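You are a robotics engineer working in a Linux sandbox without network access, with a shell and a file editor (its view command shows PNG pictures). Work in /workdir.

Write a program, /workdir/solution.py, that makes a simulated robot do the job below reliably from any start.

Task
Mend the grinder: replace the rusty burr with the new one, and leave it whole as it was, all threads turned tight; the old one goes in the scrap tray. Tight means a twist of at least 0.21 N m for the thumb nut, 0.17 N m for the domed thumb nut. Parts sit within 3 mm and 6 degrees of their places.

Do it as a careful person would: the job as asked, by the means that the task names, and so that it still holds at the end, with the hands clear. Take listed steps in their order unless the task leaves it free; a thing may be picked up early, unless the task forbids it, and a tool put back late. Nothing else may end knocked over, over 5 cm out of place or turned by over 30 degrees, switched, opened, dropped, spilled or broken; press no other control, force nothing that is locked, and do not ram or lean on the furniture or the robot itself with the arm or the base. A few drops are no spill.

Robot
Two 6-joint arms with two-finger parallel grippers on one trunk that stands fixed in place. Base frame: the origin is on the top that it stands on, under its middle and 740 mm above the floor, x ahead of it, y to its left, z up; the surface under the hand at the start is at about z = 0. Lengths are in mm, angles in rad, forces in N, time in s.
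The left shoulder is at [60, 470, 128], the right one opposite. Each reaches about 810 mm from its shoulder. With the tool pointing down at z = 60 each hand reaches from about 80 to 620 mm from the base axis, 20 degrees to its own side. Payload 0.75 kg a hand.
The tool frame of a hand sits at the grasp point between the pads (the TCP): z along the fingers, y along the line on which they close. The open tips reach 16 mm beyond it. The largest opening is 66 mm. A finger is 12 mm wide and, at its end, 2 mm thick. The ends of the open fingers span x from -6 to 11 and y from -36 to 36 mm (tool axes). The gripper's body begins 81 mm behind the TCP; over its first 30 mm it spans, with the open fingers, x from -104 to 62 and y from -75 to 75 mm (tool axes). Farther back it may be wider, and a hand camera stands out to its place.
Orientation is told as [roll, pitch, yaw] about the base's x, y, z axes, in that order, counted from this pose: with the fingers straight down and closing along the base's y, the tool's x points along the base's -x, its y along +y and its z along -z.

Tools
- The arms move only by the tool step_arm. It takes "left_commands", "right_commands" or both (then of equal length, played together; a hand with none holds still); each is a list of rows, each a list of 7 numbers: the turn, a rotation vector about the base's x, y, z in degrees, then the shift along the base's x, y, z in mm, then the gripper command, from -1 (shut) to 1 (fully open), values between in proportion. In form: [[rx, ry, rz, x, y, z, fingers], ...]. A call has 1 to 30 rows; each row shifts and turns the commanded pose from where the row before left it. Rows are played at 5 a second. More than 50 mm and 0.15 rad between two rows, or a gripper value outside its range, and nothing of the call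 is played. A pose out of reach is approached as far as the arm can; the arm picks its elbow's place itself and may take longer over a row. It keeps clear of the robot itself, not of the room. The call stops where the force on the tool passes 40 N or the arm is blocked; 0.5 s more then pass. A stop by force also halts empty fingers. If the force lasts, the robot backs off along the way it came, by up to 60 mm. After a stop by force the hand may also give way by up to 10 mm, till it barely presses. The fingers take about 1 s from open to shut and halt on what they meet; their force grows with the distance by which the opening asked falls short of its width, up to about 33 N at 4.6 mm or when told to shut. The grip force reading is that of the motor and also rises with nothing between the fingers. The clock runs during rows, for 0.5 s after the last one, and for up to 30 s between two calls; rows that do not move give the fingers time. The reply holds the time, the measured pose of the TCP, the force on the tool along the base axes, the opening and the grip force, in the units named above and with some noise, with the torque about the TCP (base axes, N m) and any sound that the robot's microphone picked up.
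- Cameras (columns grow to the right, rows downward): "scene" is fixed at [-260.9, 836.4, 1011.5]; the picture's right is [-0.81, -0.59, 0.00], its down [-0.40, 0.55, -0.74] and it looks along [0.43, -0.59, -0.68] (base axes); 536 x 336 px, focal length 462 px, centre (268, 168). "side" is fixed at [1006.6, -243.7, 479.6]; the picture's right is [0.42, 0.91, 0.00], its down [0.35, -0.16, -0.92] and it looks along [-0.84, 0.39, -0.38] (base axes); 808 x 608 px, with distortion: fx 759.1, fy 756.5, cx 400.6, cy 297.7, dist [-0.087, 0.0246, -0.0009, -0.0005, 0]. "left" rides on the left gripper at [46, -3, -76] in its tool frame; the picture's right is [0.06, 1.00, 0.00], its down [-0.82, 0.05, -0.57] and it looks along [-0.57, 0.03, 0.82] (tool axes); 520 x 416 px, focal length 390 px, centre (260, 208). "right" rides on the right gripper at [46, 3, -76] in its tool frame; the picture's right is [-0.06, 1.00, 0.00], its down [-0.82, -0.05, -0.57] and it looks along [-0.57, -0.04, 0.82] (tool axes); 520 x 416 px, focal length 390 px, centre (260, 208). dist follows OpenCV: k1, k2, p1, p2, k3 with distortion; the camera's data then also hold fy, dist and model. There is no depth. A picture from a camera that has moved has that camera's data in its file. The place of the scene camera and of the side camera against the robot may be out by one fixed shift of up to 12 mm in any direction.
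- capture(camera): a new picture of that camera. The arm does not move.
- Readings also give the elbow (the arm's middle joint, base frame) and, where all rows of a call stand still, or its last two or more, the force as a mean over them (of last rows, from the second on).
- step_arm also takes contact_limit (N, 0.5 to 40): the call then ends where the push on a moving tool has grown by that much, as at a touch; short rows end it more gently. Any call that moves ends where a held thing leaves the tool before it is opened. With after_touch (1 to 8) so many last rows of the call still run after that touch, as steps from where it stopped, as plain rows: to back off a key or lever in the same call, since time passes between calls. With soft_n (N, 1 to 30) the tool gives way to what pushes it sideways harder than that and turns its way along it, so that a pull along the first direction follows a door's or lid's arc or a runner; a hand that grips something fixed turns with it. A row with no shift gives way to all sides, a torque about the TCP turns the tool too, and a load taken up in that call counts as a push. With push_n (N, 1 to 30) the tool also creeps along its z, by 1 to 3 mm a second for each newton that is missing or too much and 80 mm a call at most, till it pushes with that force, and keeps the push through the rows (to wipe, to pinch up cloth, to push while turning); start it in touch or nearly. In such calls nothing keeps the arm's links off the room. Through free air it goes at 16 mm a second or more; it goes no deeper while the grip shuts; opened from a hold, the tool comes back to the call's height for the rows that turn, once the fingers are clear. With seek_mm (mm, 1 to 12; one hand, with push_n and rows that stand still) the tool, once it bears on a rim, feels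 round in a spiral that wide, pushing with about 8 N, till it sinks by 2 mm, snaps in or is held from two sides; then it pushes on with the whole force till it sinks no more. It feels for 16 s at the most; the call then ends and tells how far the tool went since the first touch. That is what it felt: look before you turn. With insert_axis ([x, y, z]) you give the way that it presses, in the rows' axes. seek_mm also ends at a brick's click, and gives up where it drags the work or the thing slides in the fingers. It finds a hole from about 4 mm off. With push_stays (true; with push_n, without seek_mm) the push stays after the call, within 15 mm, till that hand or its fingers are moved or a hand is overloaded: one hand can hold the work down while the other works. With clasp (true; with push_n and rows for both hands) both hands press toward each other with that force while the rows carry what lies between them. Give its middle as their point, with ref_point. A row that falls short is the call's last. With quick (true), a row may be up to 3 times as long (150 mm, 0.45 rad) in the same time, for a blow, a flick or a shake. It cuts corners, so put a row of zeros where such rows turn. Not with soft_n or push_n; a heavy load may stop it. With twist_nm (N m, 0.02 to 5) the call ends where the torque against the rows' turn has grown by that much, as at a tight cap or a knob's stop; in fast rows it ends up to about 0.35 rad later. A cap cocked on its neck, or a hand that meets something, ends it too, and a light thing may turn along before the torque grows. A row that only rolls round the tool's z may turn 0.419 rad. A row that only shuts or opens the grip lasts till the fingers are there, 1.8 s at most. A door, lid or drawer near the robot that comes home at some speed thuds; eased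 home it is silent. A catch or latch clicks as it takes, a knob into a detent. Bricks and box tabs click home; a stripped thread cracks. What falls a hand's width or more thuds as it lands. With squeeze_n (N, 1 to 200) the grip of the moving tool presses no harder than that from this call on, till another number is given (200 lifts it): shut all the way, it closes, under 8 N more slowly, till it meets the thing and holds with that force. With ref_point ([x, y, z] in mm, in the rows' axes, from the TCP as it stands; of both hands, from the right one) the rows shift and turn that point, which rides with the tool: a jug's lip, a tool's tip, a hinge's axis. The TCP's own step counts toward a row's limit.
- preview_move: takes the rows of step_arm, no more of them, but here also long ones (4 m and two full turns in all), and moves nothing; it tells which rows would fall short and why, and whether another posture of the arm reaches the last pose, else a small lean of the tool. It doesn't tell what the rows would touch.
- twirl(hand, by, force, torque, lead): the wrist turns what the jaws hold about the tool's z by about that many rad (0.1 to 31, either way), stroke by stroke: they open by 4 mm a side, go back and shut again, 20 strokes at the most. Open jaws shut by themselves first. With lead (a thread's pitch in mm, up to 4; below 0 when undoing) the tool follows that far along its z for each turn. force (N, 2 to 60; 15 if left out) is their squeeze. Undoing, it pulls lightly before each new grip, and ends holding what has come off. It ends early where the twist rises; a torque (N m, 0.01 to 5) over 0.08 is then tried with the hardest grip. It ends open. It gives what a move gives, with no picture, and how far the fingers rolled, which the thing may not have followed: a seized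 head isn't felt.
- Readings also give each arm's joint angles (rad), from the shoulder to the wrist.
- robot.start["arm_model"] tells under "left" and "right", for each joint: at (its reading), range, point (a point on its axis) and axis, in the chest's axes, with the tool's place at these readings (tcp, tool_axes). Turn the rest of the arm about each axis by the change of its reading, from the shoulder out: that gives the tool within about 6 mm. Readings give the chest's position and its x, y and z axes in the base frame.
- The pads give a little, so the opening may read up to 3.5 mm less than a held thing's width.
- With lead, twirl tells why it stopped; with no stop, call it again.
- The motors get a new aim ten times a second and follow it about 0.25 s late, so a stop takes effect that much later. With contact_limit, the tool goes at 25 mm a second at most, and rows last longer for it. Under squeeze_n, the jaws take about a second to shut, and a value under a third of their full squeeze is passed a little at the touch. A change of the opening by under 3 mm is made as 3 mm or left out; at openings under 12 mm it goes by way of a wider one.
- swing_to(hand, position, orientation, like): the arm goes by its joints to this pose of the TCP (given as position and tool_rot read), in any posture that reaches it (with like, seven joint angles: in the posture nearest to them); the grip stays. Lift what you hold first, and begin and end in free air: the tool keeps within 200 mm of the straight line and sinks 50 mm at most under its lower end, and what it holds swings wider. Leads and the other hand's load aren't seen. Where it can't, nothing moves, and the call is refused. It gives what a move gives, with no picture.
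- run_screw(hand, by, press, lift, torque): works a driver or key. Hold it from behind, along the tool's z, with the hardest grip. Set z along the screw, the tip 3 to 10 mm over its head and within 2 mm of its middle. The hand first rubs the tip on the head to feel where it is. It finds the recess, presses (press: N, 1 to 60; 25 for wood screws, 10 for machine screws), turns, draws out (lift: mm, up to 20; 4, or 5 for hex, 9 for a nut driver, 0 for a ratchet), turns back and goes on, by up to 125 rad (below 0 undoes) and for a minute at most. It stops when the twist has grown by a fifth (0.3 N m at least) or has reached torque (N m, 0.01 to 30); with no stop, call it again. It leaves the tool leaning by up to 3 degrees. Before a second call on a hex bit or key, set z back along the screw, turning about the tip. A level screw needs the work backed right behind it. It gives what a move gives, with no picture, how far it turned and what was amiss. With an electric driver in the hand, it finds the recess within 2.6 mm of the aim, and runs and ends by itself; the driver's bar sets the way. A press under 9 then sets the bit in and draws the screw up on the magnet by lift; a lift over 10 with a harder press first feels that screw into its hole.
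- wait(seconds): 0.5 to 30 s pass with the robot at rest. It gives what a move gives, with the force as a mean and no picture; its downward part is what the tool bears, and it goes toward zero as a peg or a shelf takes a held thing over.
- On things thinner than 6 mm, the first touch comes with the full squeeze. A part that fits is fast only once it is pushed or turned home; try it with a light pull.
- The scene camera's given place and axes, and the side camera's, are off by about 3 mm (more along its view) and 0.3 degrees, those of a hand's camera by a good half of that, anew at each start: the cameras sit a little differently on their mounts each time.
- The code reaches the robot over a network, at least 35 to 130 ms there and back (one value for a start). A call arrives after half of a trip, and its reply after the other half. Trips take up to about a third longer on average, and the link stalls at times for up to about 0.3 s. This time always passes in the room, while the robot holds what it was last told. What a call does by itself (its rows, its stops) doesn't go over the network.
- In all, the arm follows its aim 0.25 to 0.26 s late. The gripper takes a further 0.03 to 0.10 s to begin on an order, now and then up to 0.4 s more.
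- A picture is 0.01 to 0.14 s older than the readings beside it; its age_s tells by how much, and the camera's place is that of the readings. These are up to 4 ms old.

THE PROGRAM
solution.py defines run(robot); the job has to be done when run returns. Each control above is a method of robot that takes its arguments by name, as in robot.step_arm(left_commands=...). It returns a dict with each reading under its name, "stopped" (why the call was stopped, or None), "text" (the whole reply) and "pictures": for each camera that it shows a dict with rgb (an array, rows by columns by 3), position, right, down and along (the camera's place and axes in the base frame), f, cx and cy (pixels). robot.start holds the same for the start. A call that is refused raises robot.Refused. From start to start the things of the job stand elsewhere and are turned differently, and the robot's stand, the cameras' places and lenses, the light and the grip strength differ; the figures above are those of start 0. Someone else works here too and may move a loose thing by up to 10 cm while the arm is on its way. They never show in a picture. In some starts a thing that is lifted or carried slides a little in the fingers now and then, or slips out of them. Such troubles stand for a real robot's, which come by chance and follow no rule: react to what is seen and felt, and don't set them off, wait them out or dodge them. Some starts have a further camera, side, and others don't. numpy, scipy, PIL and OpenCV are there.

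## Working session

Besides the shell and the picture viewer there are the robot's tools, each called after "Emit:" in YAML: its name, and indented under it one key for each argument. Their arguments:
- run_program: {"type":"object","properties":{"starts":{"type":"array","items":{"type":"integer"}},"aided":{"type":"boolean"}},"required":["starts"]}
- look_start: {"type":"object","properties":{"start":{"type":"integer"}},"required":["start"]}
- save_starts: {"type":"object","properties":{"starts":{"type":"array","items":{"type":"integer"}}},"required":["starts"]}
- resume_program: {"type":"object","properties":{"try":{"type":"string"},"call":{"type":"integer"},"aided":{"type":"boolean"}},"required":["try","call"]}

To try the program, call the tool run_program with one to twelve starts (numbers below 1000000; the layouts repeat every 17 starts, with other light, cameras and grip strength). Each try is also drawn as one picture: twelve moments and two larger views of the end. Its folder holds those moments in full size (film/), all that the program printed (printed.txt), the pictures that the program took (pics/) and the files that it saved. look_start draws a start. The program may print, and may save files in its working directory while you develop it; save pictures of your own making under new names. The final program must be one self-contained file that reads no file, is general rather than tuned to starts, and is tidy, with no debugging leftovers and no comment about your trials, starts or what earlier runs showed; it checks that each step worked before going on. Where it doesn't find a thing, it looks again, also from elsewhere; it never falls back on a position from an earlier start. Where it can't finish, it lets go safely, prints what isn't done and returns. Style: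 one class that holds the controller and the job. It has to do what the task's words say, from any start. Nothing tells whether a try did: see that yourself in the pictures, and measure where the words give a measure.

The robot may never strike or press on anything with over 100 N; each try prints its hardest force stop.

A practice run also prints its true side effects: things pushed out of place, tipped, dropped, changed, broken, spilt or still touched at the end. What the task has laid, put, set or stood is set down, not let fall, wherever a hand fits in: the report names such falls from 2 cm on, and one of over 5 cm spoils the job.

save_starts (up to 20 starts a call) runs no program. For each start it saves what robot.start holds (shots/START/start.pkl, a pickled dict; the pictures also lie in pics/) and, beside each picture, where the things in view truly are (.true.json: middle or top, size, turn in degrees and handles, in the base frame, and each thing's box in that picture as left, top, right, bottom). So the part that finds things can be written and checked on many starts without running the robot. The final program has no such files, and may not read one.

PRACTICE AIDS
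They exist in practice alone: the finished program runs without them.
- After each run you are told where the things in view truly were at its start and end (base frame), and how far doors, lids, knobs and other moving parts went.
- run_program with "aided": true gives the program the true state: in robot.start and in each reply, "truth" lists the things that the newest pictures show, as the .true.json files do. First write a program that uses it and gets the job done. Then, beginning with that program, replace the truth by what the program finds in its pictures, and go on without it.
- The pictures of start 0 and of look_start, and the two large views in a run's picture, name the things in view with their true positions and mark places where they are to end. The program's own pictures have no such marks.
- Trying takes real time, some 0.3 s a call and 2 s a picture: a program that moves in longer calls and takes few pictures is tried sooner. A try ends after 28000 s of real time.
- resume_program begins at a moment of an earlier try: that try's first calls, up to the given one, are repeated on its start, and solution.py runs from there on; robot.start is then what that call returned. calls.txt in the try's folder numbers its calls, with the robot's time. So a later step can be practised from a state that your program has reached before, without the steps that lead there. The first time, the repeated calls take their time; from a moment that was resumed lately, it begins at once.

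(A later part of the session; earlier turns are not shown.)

```bash
cd /workdir && cat p6_see.py p7_find.py
```

```text
    # ------------------------------------------------------------------------ the model of the scene

    def add(self, name, shape):
        size = len(self.covariance)
        self.covariance = np.pad(self.covariance, (0, 6))
        self.things[name] = Record(slot=slice(size, size + 6), shape=shape, on=None, pose=frame(), known=False)

    def enter(self, name, on, pose, doubt):
        """Start afresh with a thing, from its pose relative to what it is on."""
        thing = self.things[name]
        thing.on, thing.pose, thing.known = on, pose, True
        self.covariance[thing.slot], self.covariance[:, thing.slot] = 0, 0
        self.doubt(name, doubt)

    def doubt(self, name, more):
        """Add to the uncertainty of a thing, in the axes of what it is on."""
        slot = self.things[name].slot
        self.covariance[slot, slot] += more

    def hand_over(self, name, to, doubt):
        """From now on the thing moves with another (or with nothing)."""
        self.enter(name, to, inverse(self.where(to)) @ self.where(name), doubt)

    def forget(self, name):
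        self.hand_over(name, None, spread())
        for member in self.family(name):
            self.things[member].known = False

    def where(self, name):
        """The true pose of a thing in the base frame."""
        if name is None:
            return frame()
        if name in HANDS:
            return nudged(self.reading(name), self.arm_error(name, self.reply[name + "_position"]))
        return self.where(self.things[name].on) @ self.things[name].pose

    def middle(self, name):
        return carry(self.where(name), self.things[name].shape.middle)

    def basis(self, name):
        """The axes in which the filter counts a thing's errors."""
        if name in HANDS:
            return turn(self.azimuth(name, self.reply[name + "_position"]) * UP)
        return self.where(self.things[name].on)[:3, :3]

    def chain(self, name):
        """A thing, what it is on, what that is on, and so on."""
        return [] if name is None else [name] + self.chain(self.things[name].on)

    def family(self, name):
        """A thing and all that is on it."""
        return [member for member in self.things if name in self.chain(member)]

    def known(self):
        return [name for name, thing in self.things.items() if thing.known and thing.shape.edges]

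    def held(self, hand):
        return next((name for name in PARTS if self.things[name].on == hand), None)

    def poses(self):
        return {name: thing.pose for name, thing in self.things.items()}

    def correct(self, poses, change):
        for name, thing in self.things.items():
            thing.pose = nudged(poses[name], change[thing.slot])

    # ------------------------------------------------------------------------ seeing

    def photograph(self, hand):
        """Take a picture; whatever may have shifted since the last one becomes less certain."""
        arm, now = self.arms[hand], self.reading(hand)
        travel = gap(arm.last_look, now)
        drift = min(0.25 + 0.012 * np.linalg.norm(travel[:3]) + 0.4 * np.linalg.norm(travel[3:]), 2.5)
        self.doubt(hand, spread(drift, drift, 0.06 + 0.15 * drift, 0.1 + 0.15 * drift))
        self.doubt("body", spread(0.2, 0, 0, 0.15))
        if self.held(hand):
            self.doubt(self.held(hand), slip(min(drift, 1.2)))
        arm.last_look = now
        return self.as_view(hand, self.robot.capture(camera=hand)["pictures"][hand])

    def as_view(self, hand, picture):
        view = develop(picture)
        view.hand, view.opening = hand, self.width(hand)
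        camera, view.fingers = self.things[hand + " camera"].pose, np.zeros(view.rgb.shape[:2], np.uint8)
        edges = finger_edges(view.opening)
        for finger in (edges[:3], edges[3:]):
            tips = project(view, camera, [end for edge in finger for end in edge[2:4]])
            far = [tips[i] + 700 * unit(tips[i + 1] - tips[i]) for i in (0, 4)]
            cv2.fillConvexPoly(view.fingers, cv2.convexHull(np.vstack([tips, far]).astype(np.int32)), 1)
        view.fingers = cv2.dilate(view.fingers, np.ones((11, 11), np.uint8))
        return view

    def in_sight(self, view, points, border=3, past=()):
        """Which points are in the picture, and hidden by neither the fingers nor a known thing."""
        camera = self.where(view.hand + " camera")
        eye, pixels = camera[:3, 3], project(view, camera, points)
        sight = ((points - eye) @ camera[:3, 2] > 20) & (pixels > border).all(1) & (pixels < view.size - 1 - border).all(1)
        if view.hand + " fingers" in past or not sight.any():
            return sight
        points, pixels = points[sight], pixels[sight].astype(int)
        _, y, z = carry(inverse(self.where(view.hand)), points).T
        between = (z < FINGER_TIP) & (np.abs(y) < view.opening / 2 + 0.1 * np.minimum(FINGER_TIP - z, 40) - 0.5)
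        blocked, rays = (view.fingers[pixels[:, 1], pixels[:, 0]] > 0) & ~between, unit(points - eye)
        for name in {*self.known(), *past}:
            shape, pose = self.things[name].shape, self.where(name)
            towards = carry(pose, shape.middle) - eye
            if (rays @ towards).max() ** 2 > towards @ towards - shape.size ** 2:
                blocked |= hidden(shape.solids, carry(inverse(pose), points), carry(inverse(pose), eye))
        sight[sight] = ~blocked
        return sight

    def edges_in(self, view, names, spacing=4.5):
        """The points of these things' edges that the model expects to be visible."""
        camera, rows = self.where(view.hand + " camera"), []
        for index, name in enumerate(names):
            pose = self.where(name)
            eye = carry(inverse(pose), camera[:3, 3])
            for edge in self.things[name].shape.edges:
                points, along, outward = trace(edge, eye, spacing * max(np.linalg.norm(eye), 80) / view.f)
                rows.append((carry(pose, points), along @ pose[:3, :3].T, outward @ pose[:3, :3].T,
                             np.full(len(points), edge[1]), np.full(len(points), index)))
        columns = [np.concatenate(column) for column in zip(*rows)]
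        sight = self.in_sight(view, columns[0], past=names)
        points, along, outward, contrast, owner = (column[sight] for column in columns)
        pixels = project(view, camera, points)
        normals = unit(project(view, camera, points + 0.1 * along) - pixels)[:, ::-1] * (1, -1)
        normals *= np.copysign(1, ((project(view, camera, points + 0.1 * outward) - pixels) * normals).sum(1))[:, None]
        return Record(points=points, pixels=pixels, normals=normals, contrast=contrast, owner=owner)

    def sensitivity(self, view, names, seen, directions):
        """How far each point moves in the picture, along its direction, with every unknown."""
        camera = self.where(view.hand + " camera")
        local = carry(inverse(camera), seen.points)
        slope = np.c_[directions, -(directions * local[:, :2]).sum(1) / local[:, 2]] * view.f / local[:, 2:]
        slope = slope @ camera[:3, :3].T
        jacobian = np.zeros((len(local), len(self.covariance)))
        movers = [(seen.owner == i, name, 1) for i, name in enumerate(names)]
        for rows, name, sign in movers + [(np.ones(len(local), bool), view.hand + " camera", -1)]:
            for link in self.chain(name) if rows.any() else ():
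                axes, lever = self.basis(link), seen.points[rows] - self.where(link)[:3, 3]
                jacobian[rows, self.things[link].slot] += sign * np.c_[slope[rows] @ axes, np.cross(lever, slope[rows]) @ axes]
        return jacobian

    def first_guess(self, view, names, reach):
        """The likeliest change of the unknowns that slides these things onto their edges."""
        seen = self.edges_in(view, names)
        if len(seen.points) < 12:
            return None
        shift, _ = slide(view, seen, reach)
        jacobian = np.array([self.sensitivity(view, names, seen, np.tile(axis, (len(seen.points), 1))).mean(0) for axis in np.eye(2)])
        return self.covariance @ jacobian.T @ np.linalg.solve(jacobian @ self.covariance @ jacobian.T + np.eye(2), shift)

    def fit(self, view, names, change=None, widest=12.0):
        """Fit the things' edges to the picture and update the filter; notes in the view how well each fits."""
        size, before = len(self.covariance), self.poses()
        change = np.zeros(size) if change is None else change
        for share, least in ((1.3, 2.5), (1.0, 2.5), (0.7, 2), (0.45, 2), (0.3, 1.5), (0.15, 1.2), (0, 1), (0, 1)):
            self.correct(before, change)
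            seen = self.edges_in(view, names)
            if len(seen.points) < 6:
                self.correct(before, 0 * change)
                return
            jacobian = self.sensitivity(view, names, seen, seen.normals)
            expected = np.sqrt(np.maximum(((jacobian @ self.covariance) * jacobian).sum(1), 0))
            width = np.maximum(share * np.minimum(expected, widest), least)
            offsets, strength = crossings(view, seen, int(2.5 * width.max()) + 1)
            votes = strength * np.exp(-0.5 * (offsets / width[:, None]) ** 2)
            total = votes.sum(1)
            residual = (votes * offsets).sum(1) / (total + 1e-9)
            weighted = jacobian.T * total / (total + 0.15) / (1.5 + width) ** 2
            information = weighted @ jacobian
            gain = np.linalg.solve(np.eye(size) + self.covariance @ information, self.covariance)
            change = gain @ (weighted @ residual + information @ change)
        self.correct(before, change)
        self.covariance = (gain + gain.T) / 2
        view.hits.update({name: np.minimum(2 * total[seen.owner == i], 1) for i, name in enumerate(names)})

    def find_fingers(self, hand):
        """Learn from the fingers in the first picture how the camera sits on the hand."""
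        view, names = self.as_view(hand, self.robot.start["pictures"][hand]), [hand + " fingers"]
        self.fit(view, names, self.first_guess(view, names, 24), widest=6)

    def look(self, hand, *watched):
        """Take a picture and bring the model up to date, following watched things that have moved a little."""
        view, names = self.photograph(hand), self.known()
        if not names:
            return view
        before, covariance, slot = self.poses(), self.covariance, self.things[hand].slot
        if covariance[slot, slot][3, 3] > np.radians(1.2) ** 2:
            self.fit(view, names, self.first_guess(view, names, 56), widest=8)
            return view
        self.fit(view, names)
        strayed = [name for name in dict.fromkeys(("body", self.held(hand), *watched)) if name in names and missing(view, name)]
        if strayed:
            self.correct(before, np.zeros(len(covariance)))
            self.covariance = covariance
            for name in strayed:
                self.follow(view, name)
            self.fit(view, names)
        return view

    def follow(self, view, name):
        """Find a thing again close to where it was."""
        thing, pose, middle = self.things[name], self.where(name), self.middle(name)
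        if thing.on in HANDS:
            turns = [angle * self.where(thing.on)[:3, 1] for angle in np.radians(np.arange(-24, 25, 6))]
        else:
            turns = [angle * UP for angle in np.radians(np.arange(-15, 16, 3) if thing.shape.period else [0])]
        stayed = self.match(view, name, [pose], 4)
        moved = self.match(view, name, [swung(pose, vector, middle) for vector in turns], WIDEST_SLIDE)
        if moved and moved[0].score > max(LIKELY, stayed[0].score + 0.08 if stayed else 0):
            thing.pose = inverse(self.where(thing.on)) @ moved[0].pose
            self.doubt(name, slip(3) if thing.on in HANDS else spread(3, 0, 0, 3))

    def match(self, view, name, poses, reach):
        """Slide a thing level from each pose to where it lies best on the picture's edges; best first."""
        thing, camera, found = self.things[name], self.where(view.hand + " camera"), []
        kept, eye = thing.pose, camera[:3, 3]
        for pose in poses:
            thing.pose = inverse(self.where(thing.on)) @ pose
            seen = self.edges_in(view, self.family(name), 6)
            if len(seen.points) >= 10:
                shift, total = slide(view, seen, reach)
                anchor = seen.points.mean(0)
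                ray = camera[:3, :3] @ np.append((project(view, camera, anchor) + shift - view.centre) / view.f, 1)
                way = eye + ray * (anchor[2] - eye[2]) / ray[2] - anchor
                found.append(Record(score=total / (len(seen.points) + 8), pose=frame(place=way) @ pose))
        thing.pose = kept
        return sorted(found, key=lambda guess: -guess.score)

    # ------------------------------------------------------------------------ finding things

    def inside_board(self, places):
        """How far these places lie within the board's edge."""
        if not self.things["board"].known:
            return np.zeros(np.shape(places)[:-1])
        return (BOARD_HALF - np.abs(carry(inverse(self.where("board")), places)[..., :2])).min(-1)

    def ground(self, places, beyond=0.0):
        return np.where(self.inside_board(places) > -3, BOARD_TOP, beyond)

    def seat(self, name):
        return self.where("body") @ PARTS[name].seat

    def above_seat(self, name):
        return self.where(name)[2, 3] - self.seat(name)[2, 3]

    def pin_height(self, name):
        return PARTS[name].pin_top - PARTS[name].seat[2, 3]

    def on_pin(self, name):
        """Whether a part is on the shaft or on its stud, at whatever height."""
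        pose = self.where(name)
        return (apart(pose[:3, 3], self.seat(name)[:3, 3]) < 0.22 * PARTS[name].shape.width and tilt_of(pose) < 0.35
                and -4 < self.above_seat(name) < self.pin_height(name) + 2)

    def view_of(self, spot, distance, side=0.0):
        """Look at a spot with the nearer hand from about this far, turned so much to one side."""
        hand, cloud = self.nearer_hand(spot), self.obstacles()
        for more, turned in product((0, 40, 80, 130), (side, side / 2, 0, 0.8, -0.8, 2.3, -2.3)):
            back = frame(TOOL_DOWN, (46 - 0.36 * (distance + more), 0, 0.93 * (distance + more) - 76))
            pose = self.within_reach(hand, upright(*spot, self.azimuth(hand, spot) + turned) @ back, spot)
            if self.strain(hand, pose) < np.inf and self.can_pass(hand, pose, cloud):
                self.travel(hand, pose, None if self.held(hand) else FULL_OPENING)
                return self.look(hand)
        return None

    def hiding_places(self, name):
        """Spots on the board and the table, and for a dropped part on the grinder, close enough to miss nothing."""
        spots = np.array(list(product(np.arange(140, 501, 60), np.arange(-420, 541, 60), [LID_TOP])))
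        if name != "body":
            spots[:, 2] = self.ground(spots)
        if name in self.handled:
            tops = [(x, y, 0) for x, y in product((-60, 0, 60), (-30, 30))] + [(0, 0, 20), (0, 0, 40), (0, 0, 62)]
            spots = np.vstack([carry(self.where("body"), tops + [(x, 0, 24) for x in STUDS]), spots])
        return spots

    def guesses(self, name, spots, fine=False):
        """Poses to try: each way that a thing can lie, at each of the spots."""
        shape, poses, step = self.things[name].shape, [], np.radians(5 if fine else 10)
        if name == "body":
            half = np.pi if self.things["crank"].on == "body" else np.pi / 2
            return [upright(*spot, yaw_of(self.where(name)) + angle) for spot in spots for angle in np.arange(-half, half, step)]
        rests = shape.rests if name in self.handled else shape.rests[:1]
        if fine and name in PARTS and not shape.period:
            rests = tipped(0, 15, 30, 50, 70, 90, 110, 135, 160, 180)[:6 if shape is SHAPES["nut"] else None]
        for rest in rests:
            lying = frame(place=-carry(rest, shape.middle) * (1, 1, 0) - (carry(rest, shape.cloud)[:, 2].min() - 0.3) * UP) @ rest
            if shape.period:
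                yaws = np.arange(0, shape.period, step)
            else:
                yaws = [0] if abs(rest[2, 2]) > 0.99 else np.arange(0, 2 * np.pi, np.radians(22.5 if fine else 36))
            poses += [upright(*spot, yaw) @ lying for spot in spots for yaw in yaws]
        return poses

    def can_lie(self, name, pose):
        """Whether there is room for a thing at this pose, and something under it."""
        shape = self.things[name].shape
        points, middle = carry(pose, shape.cloud), carry(pose, shape.middle)
        for other in set(self.known()) - set(self.family(name)):
            if (distance_to(self.things[other].shape.solids, carry(inverse(self.where(other)), points)) < -1).mean() > 0.2:
                return False
        if name in PARTS and points[:, 2].min() > 45:
            return (np.abs(carry(inverse(self.where("body")), middle)[:2]) < (92, 64)).all()
        return 100 < middle[0] < 530

    def likely_poses(self, view, name, spots, fine=False):
        """Where a thing could be near these spots, going by the edges that no known thing accounts for; best first."""
        for u, v in self.edges_in(view, self.known(), 2).pixels if self.known() else ():
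            cv2.circle(view.unexplained, (round(u), round(v)), 2, 0, -1)
        view.maps = {}
        found = self.match(view, name, self.guesses(name, spots, fine), 44)
        found = self.match(view, name, [guess.pose for guess in found[:60]], 6)
        return [guess for guess in found if guess.score > LIKELY and self.can_lie(name, guess.pose)]

    def search(self, name, around, within=np.inf, sides=(0, 1.1, -1.1)):
        """Look for a thing, nearest to a place first and then from other sides; returns whether it is found."""
        self.forget(name)
        for side in sides:
            spots, refuted = self.hiding_places(name), []
            spots = spots[np.argsort(apart(spots, around))][np.sort(apart(spots, around)) < within]
            while len(spots):
                view, covered, found = self.view_of(spots[0], 320, side), np.zeros(len(spots), bool), []
                if view:
                    eye = self.where(view.hand + " camera")[:3, 3]
                    covered = self.in_sight(view, spots + 12 * UP, 30) & (np.linalg.norm(spots - eye, axis=1) < 450)
                    found = self.likely_poses(view, name, spots[covered])
                covered[0] = True
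                spots, most = spots[~covered], len(refuted) + 3
                for guess in found:
                    middle = carry(guess.pose, self.things[name].shape.middle)
                    if (side or guess.score > LIKELY + 0.07) and len(refuted) < most and all(apart(middle, at) > 30 for at in refuted):
                        if self.examine(name, guess.pose):
                            return True
                        refuted.append(middle)
        return False

    def examine(self, name, pose):
        """Look at a guess closely from three sides; if it holds, the thing is known from then on."""
        shape = self.things[name].shape
        middle, distance = carry(pose, shape.middle), 160 + shape.size
        view = self.view_of(middle, distance)
        foot = np.append(middle[:2], carry(pose, shape.cloud)[:, 2].min() - 0.3 if name in PARTS else pose[2, 3])
        found = self.likely_poses(view, name, [foot], fine=True) if view else []
        if not found:
            return False
        self.enter(name, None, found[0].pose, spread(4, 5, 9, 6) if name in PARTS else spread(4, 0, 0, 4))
        for member in self.family(name):
            self.things[member].known = True
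        self.fit(view, self.family(name), widest=6)
        views = [view] + [self.view_of(self.middle(name), distance, side) for side in (0.9, -0.9)]
        hits = np.concatenate([view.hits.get(member, ()) for view in views if view for member in self.family(name)])
        if hits.sum() < 0.55 * (len(hits) + 10) or not self.can_lie(name, self.where(name)):
            self.forget(name)
            return False
        if name in PARTS:
            self.bed_down(name)
        return True

    def bed_down(self, name):
        """A part that seems to stand on the board or the table, or to be on its pin, is taken to."""
        pose = self.where(name)
        if self.on_pin(name):
            self.hand_over(name, "body", spread(1, 1.5, 3, 2))
        elif tilt_of(pose) < 0.17 and abs(pose[2, 3] - self.ground(pose[:3, 3])) < 5:
            self.enter(name, None, upright(*pose[:2, 3], self.ground(pose[:3, 3]), yaw_of(pose)), spread(1.5, 0.3, 0.7, 2))

    def locate(self, name, around=None):
        """See to it that the place of a thing is known."""
        if not self.things[name].known and not self.search(name, self.middle(name) if around is None else around):
            raise Setback(f"can't find the {name}")

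    def find_board(self):
        """Find the board by the rim at one of its ends."""
        poses = [upright(x, y, BOARD_TOP, yaw) for x, y, yaw in
                 product((280, 330, 380), range(-150, 201, 50), np.radians(np.arange(-96, -83, 1.5)))]
        for y, side in product((400, -340), (0.7, -0.3)):
            view = self.view_of(np.array([330.0, y, BOARD_TOP]), 380, side * np.sign(y))
            found = self.match(view, "board", [guess.pose for guess in self.match(view, "board", poses, 36)[:20]], 8)
            if found:
                self.enter("board", None, found[0].pose, spread(6, 0, 0, 1.5))
                self.fit(view, ["board"])
                slot = self.things["board"].slot
                if support(view, "board") > 0.6 and self.covariance[slot, slot].diagonal()[:2].max() < 5.5 ** 2:
                    return
                self.forget("board")
        raise Setback("can't find the board")
```

```bash
cd /workdir && cat p8_plan.py
```

```text
    # ------------------------------------------------------------------------ keeping clear

    def obstacles(self, *but):
        """Points all over the known things that no hand holds."""
        names = [name for name in self.known() if name not in but and self.things[name].on not in HANDS]
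        return np.vstack([MAST] + [carry(self.where(name), self.things[name].shape.cloud) for name in names])

    def headroom(self, points, beyond=0.0):
        """How far the points stay above the ground, and in front of the leaflet that leans behind the board."""
        behind = self.where("board")[0, 3] + BOARD_HALF[1] + 10 if self.things["board"].known else 480
        return min((points[:, 2] - self.ground(points, beyond)).min(), (behind + 0.4 * points[:, 2] - points[:, 0]).min())

    def has_room(self, tool, cloud, least, most, margin, above=0.5, beyond=0.0):
        """Whether the hand, at openings from least to most, keeps a margin from the points and stays above the ground."""
        tips = [(x, side * (most / 2 + 2), FINGER_TIP) for x, side in product((-1.9, 8.2), (-1, 1))]
        return (self.headroom(carry(tool, np.vstack([tips, PALM_POINTS])), beyond) > above
                and distance_to_hand(carry(inverse(tool), cloud), least, most).min() > margin)

    def can_pass(self, hand, tool, cloud):
        """Whether the hand and its load may travel through this pose; unknown ground is given a wide berth."""
        name = self.held(hand)
        if name:
            pose, shape = tool @ self.things[name].pose, self.things[name].shape
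            if self.headroom(carry(pose, shape.cloud)) < 16 or distance_to(shape.solids, carry(inverse(pose), cloud)).min() < 13:
                return False
        beyond = 110 if abs(tool[1, 3]) > 300 else BOARD_TOP
        return (self.has_room(tool, cloud, 0, self.things[name].shape.width if name else FULL_OPENING, 13, 16, beyond)
                and (self.things["body"].known or tool[2, 3] > 225))

    def fly(self, hand, goal, opening=None):
        """Go to a true pose over whatever is in the way; a load is carried no higher than it has to be."""
        start, cloud = self.where(hand), self.obstacles()
        way = np.array([start] + self.path(hand, start, goal, 28))
        if self.held(hand):
            way[1:-1, 2, 3] = way[:, 2, 3].min()
        heights = np.array([pose[2, 3] + next((up for up in range(0, 300, 10) if self.can_pass(
            hand, self.within_reach(hand, raised(pose, up)), cloud)), 300) for pose in way])
        lifted = np.pad(np.where(heights > way[:, 2, 3], heights, 0), 1)
        heights = np.max([heights, lifted[:-2], lifted[2:]], 0)
        heights = np.minimum(np.maximum.accumulate(heights), np.maximum.accumulate(heights[::-1])[::-1])
        way = [self.within_reach(hand, pose) for pose in raised(way, heights - way[:, 2, 3])]
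        self.move(hand, *way, goal, opening=opening)

    def go_home(self, hand):
        if not self.arms[hand].idle:
            self.fly(hand, frame(TOOL_DOWN, self.arms[hand].shoulder * (1, 0.92, 0) + (220, 0, 290)))
            self.arms[hand].idle = True

    def travel(self, hand, goal, opening=None):
        """Go to a true pose, with the other hand out of the way."""
        self.go_home(HANDS[hand == "left"])
        self.fly(hand, goal, opening)

    # ------------------------------------------------------------------------ choosing grips and places

    def rise(self, name):
        """How far a part has to go straight up to be free."""
        return self.pin_height(name) + 5 - self.above_seat(name) if self.on_pin(name) else 20

    def grips(self, name):
        """Tool poses, in a part's own frame, at which the pads can close on it."""
        part, pose = PARTS[name], self.where(name)
        spins = np.arange(4) * np.pi / 2 if name == "crank" else np.arange(24) * np.pi / 12 + bearing(pose[2])
        spins = np.array([upright(0, 0, 0, spin) for spin in spins if abs(pose[2, :3] @ heading(spin + np.pi / 2)) < 0.26])
        hold = frame(TOOL_DOWN) @ frame(place=(0 if part.tight else -3, 0, -PAD))
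        leans = np.array([raised(pitched(-lean), part.shape.pad + 4.6 * abs(np.sin(lean)) * np.cos(lean)) @ hold
                          for lean in np.radians(np.arange(-180, 180, 5))])
        return (spins.reshape(-1, 1, 4, 4) @ leans).reshape(-1, 4, 4)

    def corridor(self, hand, tools, rise):
        """The strain of taking these tool poses and going straight up from them."""
        return np.maximum(self.strain(hand, tools), self.strain(hand, raised(tools, rise)))

    def can_grip(self, name, pose, grip, rise, cloud, margin):
        """Whether the hand has room to open round a part at this pose, and to go up from it."""
        shape = PARTS[name].shape
        return (distance_to_hand(carry(inverse(grip), shape.cloud), shape.opening, shape.opening).min() > 0.5
                and all(self.has_room(raised(pose @ grip, up), cloud, shape.width, shape.opening, margin) for up in (0, rise / 3, rise)))

    def its_seat(self, name):
        """A target: poses for the part with a price for each, and what else a placing there has to meet."""
        part = PARTS[name]
        places = [self.seat(name) @ upright(0, 0, 0, yaw) for yaw in np.arange(0, 6.2, part.shape.period or np.pi / 12)]
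        return Record(places=np.array(places), price=np.zeros(len(places)), rise=self.pin_height(name) + (2 if part.tight else 5),
                      tilt=0, lean=0.1 if part.tight else 0.46, margin=0.5, spacing=None, on="body")

    def the_tray(self):
        places = [self.where("tray") @ upright(0, 0, TRAY_FLOOR, yaw) for yaw in np.arange(24) * np.pi / 12]
        return Record(places=np.array(places), price=np.zeros(24), rise=30, tilt=0, lean=0.6, margin=2, spacing=None, on="tray")

    def aside(self, name, tilt=0, toward=None):
        """Free places on the board: near the grinder, or handy for the arm that is to go on toward a place."""
        spots = carry(self.where("board"), list(product(range(-350, 351, 20), range(-110, 111, 20), [0])))
        taken = cKDTree(np.vstack([self.obstacles(name), *self.keep_off])[:, :2])
        from_grinder = apart(spots, self.where("body")[:3, 3])
        free = (taken.query(spots[:, :2])[0] > PARTS[name].shape.width / 2 + 30) & (from_grinder > 135)
        spots, price = spots[free], from_grinder[free] / 80
        if toward is not None:
            price += (np.maximum(apart(spots, self.arms[self.nearer_hand(toward)].shoulder) - 530, 0) / 20) ** 2
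        places = np.array([upright(*spot) for spot in spots])[:, None] @ [upright(0, 0, 0, yaw) for yaw in np.arange(12) * np.pi / 6]
        return Record(places=places.reshape(-1, 4, 4), price=np.repeat(price, 12), rise=30, tilt=tilt, lean=np.pi,
                      margin=10, spacing=26, on=None)

    def placement(self, hand, name, grip, target, cloud, limit=np.inf):
        """The easiest pose at the target for a part in this grip, with its cost, if one costs less than the limit."""
        shape, poses, lean = PARTS[name].shape, target.places, np.pi - tilt_of(grip)
        if lean > target.lean:
            return None
        if target.tilt:
            spin = yaw_of(grip)
            lying = pitched(np.copysign(target.tilt, grip[:3, 2] @ heading(spin))) @ upright(0, 0, 0, -spin)
            poses = poses @ raised(lying, -carry(lying, shape.cloud)[:, 2].min())
        costs = self.corridor(hand, poses @ grip, target.rise) + target.price
        for i in np.argsort(costs)[:300]:
            if costs[i] >= limit:
                break
            if target.spacing and (self.inside_board(carry(poses[i], shape.cloud)).min() < 16 or distance_to(
                    shape.solids, carry(inverse(poses[i]), np.vstack([cloud, *self.keep_off]))).min() < target.spacing):
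                continue
            if self.can_grip(name, poses[i], grip, target.rise, cloud, target.margin):
                return Record(pose=poses[i], cost=costs[i])
        return None

    def plan(self, name, target):
        """The hand and the grip that bring a part from where it lies to a target most easily, if any do."""
        pose, grips, rise, cloud = self.where(name), self.grips(name), self.rise(name), self.obstacles(name)
        options = [(cost, hand, grip) for hand in HANDS for cost, grip in zip(self.corridor(hand, pose @ grips, rise), grips)]
        best, plan, placings = np.inf, None, 0
        for cost, hand, grip in sorted(options, key=lambda option: option[0]):
            if cost + target.price.min() >= best or placings > (8 if target.spacing else 200):
                break
            if self.can_grip(name, pose, grip, rise, cloud, 0.5):
                cost += 0 if self.on_pin(name) or self.can_grip(name, pose, grip, rise, cloud, 5) else 3
                found = self.placement(hand, name, grip, target, cloud, best - cost)
                if found:
                    best, plan = cost + found.cost, (hand, grip)
                placings += plan is not None
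        return plan
```

```bash
cd /workdir && cat p9_job.py
```

```text
    # ------------------------------------------------------------------------ picking up and setting down

    def gripping(self, hand, name):
        return self.arms[hand].opening == 0 and abs(self.width(hand) - PARTS[name].shape.width) < 3.5

    def watch(self, hand, name):
        """Look, and make sure that a thing is still there: in the fingers, or where it was."""
        view = self.look(hand, name)
        if self.things[name].on == hand:
            if not self.gripping(hand, name):
                raise Setback(f"the {name} has left the fingers")
        elif missing(view, name):
            lost = "body" if self.things[name].on == "body" and missing(view, "body") else name
            self.forget(lost)
            raise Setback(f"the {lost} isn't where it was")
        return view

    def approach(self, hand, name, tool, rise):
        """Bring the open fingers down round a part; tool() gives the pose, from where the part is seen by then."""
        planned, top = self.middle(name), max(rise + 12, 45)
        self.arms[hand].wide = PARTS[name].shape.opening
        self.travel(hand, self.within_reach(hand, raised(tool(), top)), self.arms[hand].wide)
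        for up in [up for up in (65, 32, 14) if up < top - 8] + [0]:
            self.watch(hand, name)
            if apart(self.middle(name), planned) > 12:
                raise Setback(f"the {name} has been moved")
            self.settle(hand, self.within_reach(hand, raised(tool(), up)), 0.6 + up / 25, 1.2 + up / 8)
        self.watch(hand, name)
        self.settle(hand, tool(), 1.0, 1.5)
        self.ease(hand)

    def take(self, hand, name, grip):
        self.approach(hand, name, lambda: self.where(name) @ grip, self.rise(name))
        self.shut(hand, FULL_SQUEEZE)
        if not self.gripping(hand, name):
            self.forget(name)
            raise Setback(f"the fingers have missed the {name}")
        self.hand_over(name, hand, slip(1) + spread(0.6, 0, 1, 0.5))
        self.handled.add(name)
        self.lift(hand, name)

    def lift(self, hand, name):
        """Raise a held part straight up, along its pin if it is on one, till it is free."""
        start, on_pin = self.where(hand), self.on_pin(name)
        top = start[2, 3] + self.rise(name)
        for count in range(1, 25):
            here = self.where(hand)[:3, 3]
            if here[2] > top - 2:
                self.watch(hand, name)
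                return
            sideways = self.seat(name)[:3, 3] - self.where(name)[:3, 3] if on_pin else start[:3, 3] - here
            up = min(5 if count < 3 and on_pin else 12, top + 1 - here[2])
            self.glide(hand, frame(start[:3, :3], here + (*sideways[:2], up)), 4)
            if self.upward_force(hand) < -24:
                break
            if on_pin and count % 3 == 0:
                self.watch(hand, name)
        self.settle(hand, start, 1.5, 2)
        self.let_go(hand, name, "body" if on_pin else None)
        raise Setback(f"the {name} sticks")

    def sink(self, hand, tool, until, step=2.0):
        """Go down from tool(above) to tool(until) in small steps; returns False if something bears the load sooner."""
        drag = self.arms[hand].drag
        for _ in range(40):
            above = self.where(hand)[2, 3] - tool(0)[2, 3]
            if above < until + 0.8:
                return True
            self.glide(hand, tool(above - min(step, max(above - until, 1.5))), step / 2)
            if self.upward_force(hand) > np.median(drag) + 7:
                break
            drag.append(self.upward_force(hand))
        return False

    def let_go(self, hand, name, on):
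        """Open the fingers round a part that something else bears now, and go up clear of it."""
        self.hand_over(name, on, spread(1.5, 1.5, 3, 2))
        self.bed_down(name)
        self.ease(hand, up=1.0)
        self.play(hand, opening=PARTS[name].shape.opening, rest=1)
        start = self.where(hand)
        for up in (14, max(self.rise(name) + 12, 45)):
            self.glide(hand, self.within_reach(hand, raised(start, up)), 4 + up / 8)
            self.watch(hand, name)

    def set_down(self, hand, name, target):
        """Carry a held part to a target, which target() describes, and stand it there."""
        for _ in range(ATTEMPTS):
            there = target()
            found = self.placement(hand, name, inverse(self.things[name].pose), there, self.obstacles(name))
            if not found:
                raise Setback(f"there is no place for the {name}")

            def tool(above):
                return raised(found.pose, above) @ inverse(self.things[name].pose)

            self.travel(hand, self.within_reach(hand, tool(60 if there.on else 26)))
            if not there.on:
                break
            before = self.where(there.on)[:3, 3]
            if missing(self.look(hand, there.on), there.on):
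                self.forget(there.on)
                self.locate(there.on)
            elif apart(self.where(there.on)[:3, 3], before) < 5:
                break
        self.watch(hand, name)
        self.settle(hand, tool(8), 2, 2)
        self.sink(hand, tool, -8)
        self.let_go(hand, name, there.on)

    def bring(self, name, target):
        """Pick a part up so that it can go to the target, righting it or passing it on first if need be."""
        for _ in range(ATTEMPTS):
            self.locate(name)
            plan = self.plan(name, target())
            if plan:
                self.take(plan[0], name, plan[1])
                return plan[0]
            for tilt in np.radians([0, 15, 30, 95, 110]):
                halfway = partial(self.aside, name, tilt, target().places[0, :3, 3])
                plan = self.plan(name, halfway()) if tilt < max(tilt_of(self.where(name)) - 0.7, 0.1) else None
                if plan:
                    break
            else:
                break
            self.take(plan[0], name, plan[1])
            try:
                self.set_down(plan[0], name, halfway)
            except Setback:
                if not tilt:
                    raise
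                self.recover()
            if tilt:
                self.forget(name)
        raise Setback(f"no grip brings the {name} to its place")

    def insert(self, hand, name):
        """Lower a held part over its pin until it rests, feeling round where it catches on a ledge."""
        part, top = PARTS[name], self.pin_height(name)
        found = self.placement(hand, name, inverse(self.things[name].pose), self.its_seat(name), self.obstacles(name))
        if not found:
            raise Setback(f"the {name} sits badly in the fingers")
        yaw, ledges = yaw_of(inverse(self.seat(name)) @ found.pose), [top, *(part.ledges - part.seat[2, 3]), 0]
        feelers, offset = iter(FEELERS), np.zeros(3)

        def tool(above):
            return self.seat(name) @ upright(*offset[:2], above, yaw + offset[2]) @ inverse(self.things[name].pose)

        self.travel(hand, self.within_reach(hand, tool(top + 14)))
        planned, above = self.seat(name)[:3, 3], top + 4.5
        if missing(self.watch(hand, name), "body") or apart(self.seat(name)[:3, 3], planned) > 12:
            self.forget("body")
            raise Setback("the grinder has been moved")
        while above > -2:
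            ledge = max(ledge for ledge in ledges if ledge < max(above, 1) - 0.5)
            near = above - ledge < 7
            for _ in range(3 if near else 0):
                self.settle(hand, tool(above), 0.35, 1.2)
                self.watch(hand, name)
                if apart(self.where(hand)[:3, 3], tool(above)[:3, 3]) < 0.45:
                    break
            passed = self.sink(hand, tool, ledge - 3.5) if near else self.sink(hand, tool, max(above - 24, ledge + 4), 5)
            self.watch(hand, name)
            above = self.above_seat(name)
            if not passed:
                if above < (top + 1.5 if part.tight else 1.8):
                    return
                offset, above = next(feelers, None), above + 3.5
                if offset is None:
                    raise Setback(f"the {name} won't go down")

    # ------------------------------------------------------------------------ threads

    def on_axis(self, hand, name, twist):
        """The tool pose for turning a nut, at this twist of the wrist."""
        seat = self.seat(name)[:3, 3]
        pads = seat + (PARTS[name].shape.pad + np.clip(self.above_seat(name), 1, 7)) * UP
        return self.within_reach(hand, upright(*pads, self.azimuth(hand, seat) + twist) @ frame(TOOL_DOWN, PAD * UP))

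    def stroke_range(self, hand, name):
        """The least and the greatest twist of the widest stroke that has room round a nut."""
        shape, cloud, runs = PARTS[name].shape, self.obstacles(name), [[]]
        for twist in np.linspace(-WIDEST_TWIST, WIDEST_TWIST, 64):
            if self.has_room(self.on_axis(hand, name, twist), cloud, shape.width, shape.opening, 2.5):
                runs[-1].append(twist)
            else:
                runs.append([])
        run = max(runs, key=lambda run: len(run) - 2 * abs(np.mean(run or [0])))
        if len(run) < 6:
            raise Setback(f"there is no room to turn the {name}")
        return run[0], run[-1]

    def twist(self, hand, name):
        return wrap(yaw_of(self.where(hand)) - self.azimuth(hand, self.seat(name)[:3, 3]))

    def ready_stroke(self, hand, name, twist, look):
        """Open the fingers, roll back to this twist, and return to the nut's axis if the hand has strayed."""
        self.roll(hand, twist - self.twist(hand, name), PARTS[name].shape.opening)
        if look:
            self.watch(hand, name)
        miss = gap(self.where(hand), self.on_axis(hand, name, twist))
        if np.hypot(*miss[:2]) > 1.2 or abs(miss[2]) > 2 or np.hypot(*miss[3:5]) > 0.03:
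            self.settle(hand, self.on_axis(hand, name, twist), 0.7, 1.2)
            self.ease(hand)

    def stroke(self, hand, name, by, **options):
        """Turn the gripped nut, which climbs or sinks with that; returns whether a rise in twist ended it."""
        if not self.gripping(hand, name):
            self.forget(name)
            raise Setback(f"the fingers have missed the {name}")
        before = self.twist(hand, name)
        stopped = self.roll(hand, by, **options)
        lead = (self.twist(hand, name) - before) / (2 * np.pi) * THREAD_PITCH
        above = self.above_seat(name)
        self.things[name].pose = raised(self.things[name].pose, np.clip(above + lead, 0, THREAD_TURNS * THREAD_PITCH) - above)
        self.doubt(name, spread(z=0.1 + abs(lead) / 2))
        return stopped

    def unscrew(self, name):
        """Turn a nut off its thread and lift it; returns the hand that holds it."""
        hand = self.nearer_hand(self.seat(name)[:3, 3])
        low, high = self.stroke_range(hand, name)
        self.approach(hand, name, partial(self.on_axis, hand, name, low), 25)
        angle = max(THREAD_TURNS + 0.15 - self.above_seat(name) / THREAD_PITCH, 0.6) * 2 * np.pi
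        strokes = int(angle / (high - low)) + 1
        self.handled.add(name)
        for count in range(strokes):
            if count:
                self.ready_stroke(hand, name, low, look=count % max(strokes // 4, 1) == 0)
            self.shut(hand, FULL_SQUEEZE if count < 2 else 18)
            self.stroke(hand, name, angle / strokes)
        # So light a grip slides off a nut that is still on its thread, and doesn't lift the grinder.
        self.shut(hand, 7)
        grip = inverse(self.where(hand)) @ self.where(name)
        self.glide(hand, self.within_reach(hand, raised(self.where(hand), 18)), 3)
        if abs(self.width(hand) - PARTS[name].shape.width) > 2.5:
            raise Setback(f"the {name} is still on its thread")
        self.shut(hand, FULL_SQUEEZE)
        self.enter(name, hand, grip, slip(1.5) + spread(0.6, 1, 1, 0.5))
        self.watch(hand, name)
        return hand

    def screw_on(self, hand, name):
        """Run a nut that is on its pin down its thread, and tighten it."""
        low, high = self.stroke_range(hand, name)
        if self.held(hand):
            self.roll(hand, -np.clip(self.twist(hand, name) - low, 0, 1.5) if low < self.twist(hand, name) < high else 0, step=0.2)
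            self.enter(name, "body", raised(PARTS[name].seat, THREAD_TURNS * THREAD_PITCH), spread(0.4, 1, 1, 0.2))
            self.ease(hand, up=1.0)
            self.play(hand, opening=PARTS[name].shape.opening, rest=1)
            if not low < self.twist(hand, name) < high:
                self.glide(hand, self.within_reach(hand, raised(self.where(hand), 30)))
        if not low - 0.1 < self.twist(hand, name) < high + 0.1 or gap(self.where(hand), self.on_axis(hand, name, low))[2] < -12:
            self.approach(hand, name, partial(self.on_axis, hand, name, high), 25)
        each_turn = int(2 * np.pi / (high - low)) + 1
        for count in range(int(10 * 2 * np.pi / (high - low))):
            self.ready_stroke(hand, name, high, look=count % each_turn == 0 or each_turn < 3)
            self.shut(hand, RUNNING_TWIST / PARTS[name].shape.grip_lever)
            above = self.above_seat(name)
            if above > (THREAD_TURNS - 1.2) * THREAD_PITCH:
                self.glide(hand, raised(self.where(hand), -0.7))
            stopped = self.stroke(hand, name, low - high, step=0.4 if above > 1.8 else 0.2, twist_nm=0.1)
            if (stopped or self.above_seat(name) < 0.1) and self.tighten(hand, name, high):
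                return
        raise Setback(f"the {name} doesn't come tight")

    def mean_twist(self, hand):
        """The torque against screwing down, as a mean over a few readings at rest."""
        torques = []
        for _ in range(3):
            torques.append(self.reply[hand + "_wrist_torque"][2])
            self.play(hand, rest=1)
        return np.mean(torques)

    def tighten(self, hand, name, high):
        """Draw a nut up with the hardest grip till the twist is enough; returns False if it still runs freely."""
        need = PARTS[name].tight + TWIST_MARGIN
        for attempt in range(4):
            self.ready_stroke(hand, name, high - 0.1 * attempt, look=True)
            self.shut(hand, FULL_SQUEEZE)
            if not self.stroke(hand, name, -0.55, step=0.02, twist_nm=0.12):
                return False
            if self.above_seat(name) > 2.5:
                raise Setback(f"the {name} has jammed on its thread")
            for _ in range(20):
                self.roll(hand, -0.01)
                if self.reply[hand + "_wrist_torque"][2] > need and self.mean_twist(hand) > need:
                    self.tightened.add(name)
                    self.roll(hand, 0.015)
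                    return True
        raise Setback(f"the fingers slip on the {name} before it is tight")

    # ------------------------------------------------------------------------ the job

    def survey(self):
        self.locate("body", (330, 0))
        if not self.things["board"].known:
            self.find_board()
        left, right = carry(self.where("board"), [(-230, -60, 0), (230, 0, 0)])
        self.locate("new burr", left)
        self.keep_off = [carry(self.where("new burr"), SHAPES["peg"].cloud)]
        if not self.things["peg"].known:
            self.search("peg", left, within=90, sides=[0])
        self.locate("tray", right)

    def take_off(self, name):
        """Take a part off the grinder and stand it on the board."""
        self.locate("body")
        self.locate(name)
        aside = partial(self.aside, name)
        if PARTS[name].tight and self.on_pin(name):
            self.set_down(self.unscrew(name), name, aside)
        elif self.middle(name)[2] > LID_TOP:
            self.set_down(self.bring(name, aside), name, aside)

    def in_tray(self, name):
        return (np.abs(carry(inverse(self.where("tray")), self.middle(name))) < (45, 35, 25)).all()

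    def scrap(self, name):
        for thing in ("body", "tray", name):
            self.locate(thing)
        if not self.in_tray(name):
            self.set_down(self.bring(name, self.the_tray), name, self.the_tray)
        if not self.in_tray(name):
            raise Setback(f"the {name} isn't in the tray")

    def misfit(self, name):
        """Whether a part is off its seat by nearly as much as it may be."""
        miss, period = gap(self.seat(name), self.where(name)), PARTS[name].shape.period
        askew = abs(wrap(yaw_of(self.where(name)) - yaw_of(self.seat(name)), period)) if period else 0
        loose = 7 if name == "crank" and "domed nut" not in self.tightened else 0
        return np.linalg.norm(miss[:3]) > 2.2 or max(tilt_of(self.where(name)) - np.radians(loose), askew) > np.radians(5)

    def put_on(self, name):
        """Put a part back on its seat, and tighten it if it is a nut."""
        self.locate("body")
        self.locate(name)
        hand = self.nearer_hand(self.seat(name)[:3, 3])
        if not self.on_pin(name) or (self.misfit(name) and not PARTS[name].tight):
            hand = self.bring(name, partial(self.its_seat, name))
            self.insert(hand, name)
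            if not PARTS[name].tight:
                self.let_go(hand, name, "body")
        if PARTS[name].tight and name not in self.tightened:
            self.screw_on(hand, name)
            self.back_off(hand)
            self.watch(hand, name)
        if self.misfit(name):
            raise Setback(f"the {name} isn't on its seat")
        if name != "crank":
            self.enter(name, "body", inverse(self.where("body")) @ self.seat(name) @ upright(
                0, 0, 0, yaw_of(inverse(self.seat(name)) @ self.where(name))), spread(0.4, 0.2, 0.3, 0.5))

    def check(self):
        """Look the mended grinder and the tray over once more."""
        self.doubt("crank", spread(0.5, 0.5, 4, 2))
        for side in (0.8, -0.8):
            self.view_of(self.middle("hopper"), 220, side)
        for name in ABOVE_THE_BURR:
            if self.misfit(name):
                print(f"The {name} seems to sit askew.")
        view = self.view_of(self.middle("tray"), 220)
        for name in ("tray", "rusty burr"):
            if missing(view, name):
                self.forget(name)
        self.scrap("rusty burr")

    def back_off(self, hand):
        """Open the fingers and raise them above everything."""
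        start = self.where(hand)
        self.ease(hand)
        self.play(hand, opening=self.arms[hand].wide, rest=1)
        if start[2, 3] < 205:
            self.glide(hand, self.within_reach(hand, raised(start, 15)), 4)
            self.move(hand, self.within_reach(hand, raised(start, max(205 - start[2, 3], 30))), pace=20)

    def recover(self):
        """Get the hands empty and clear after a setback; what they still hold is stood on the board."""
        for hand in HANDS:
            name = self.held(hand)
            for action in (self.put_away, self.lower_away, self.back_off) if name or not self.arms[hand].idle else ():
                try:
                    action(hand)
                except (Setback, self.robot.Refused):
                    continue

    def put_away(self, hand):
        name = self.held(hand)
        if name and self.gripping(hand, name):
            self.lift(hand, name)
            self.set_down(hand, name, partial(self.aside, name))

    def lower_away(self, hand):
        """Give up what a hand is said to hold; if it is still in the fingers, it is first lowered till it rests."""
        name, start = self.held(hand), self.where(hand)
        if name:
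            gripping = self.gripping(hand, name)
            self.forget(name)
            if gripping:
                self.sink(hand, lambda above: raised(start, above - start[2, 3]), 0, 6)

    def attempt(self, text, step, *args):
        """Do one step of the job, trying again after a setback; returns whether it worked."""
        for _ in range(ATTEMPTS):
            try:
                step(*args)
                return True
            except (Setback, self.robot.Refused) as setback:
                print(f"Setback ({text}): {setback}")
                self.recover()
        return False

    def steps(self):
        return ([("find the things", self.survey)]
                + [(f"take off the {name}", self.take_off, name) for name in reversed(ABOVE_THE_BURR)]
                + [("put the rusty burr in the tray", self.scrap, "rusty burr")]
                + [(f"put on the {name}", self.put_on, name) for name in ("new burr", *ABOVE_THE_BURR)]
                + [("check the work", self.check)])

    def run(self):
        for hand in HANDS:
            self.find_fingers(hand)
        steps = self.steps()
        while steps and self.attempt(*steps[0]):
            steps.pop(0)
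        for hand in HANDS:
            self.attempt(f"withdraw the {hand} hand", self.go_home, hand)
        print("Not done: " + "; ".join(step[0] for step in steps) if steps else "The grinder is mended.")


def run(robot):
    GrinderRepair(robot).run()
```

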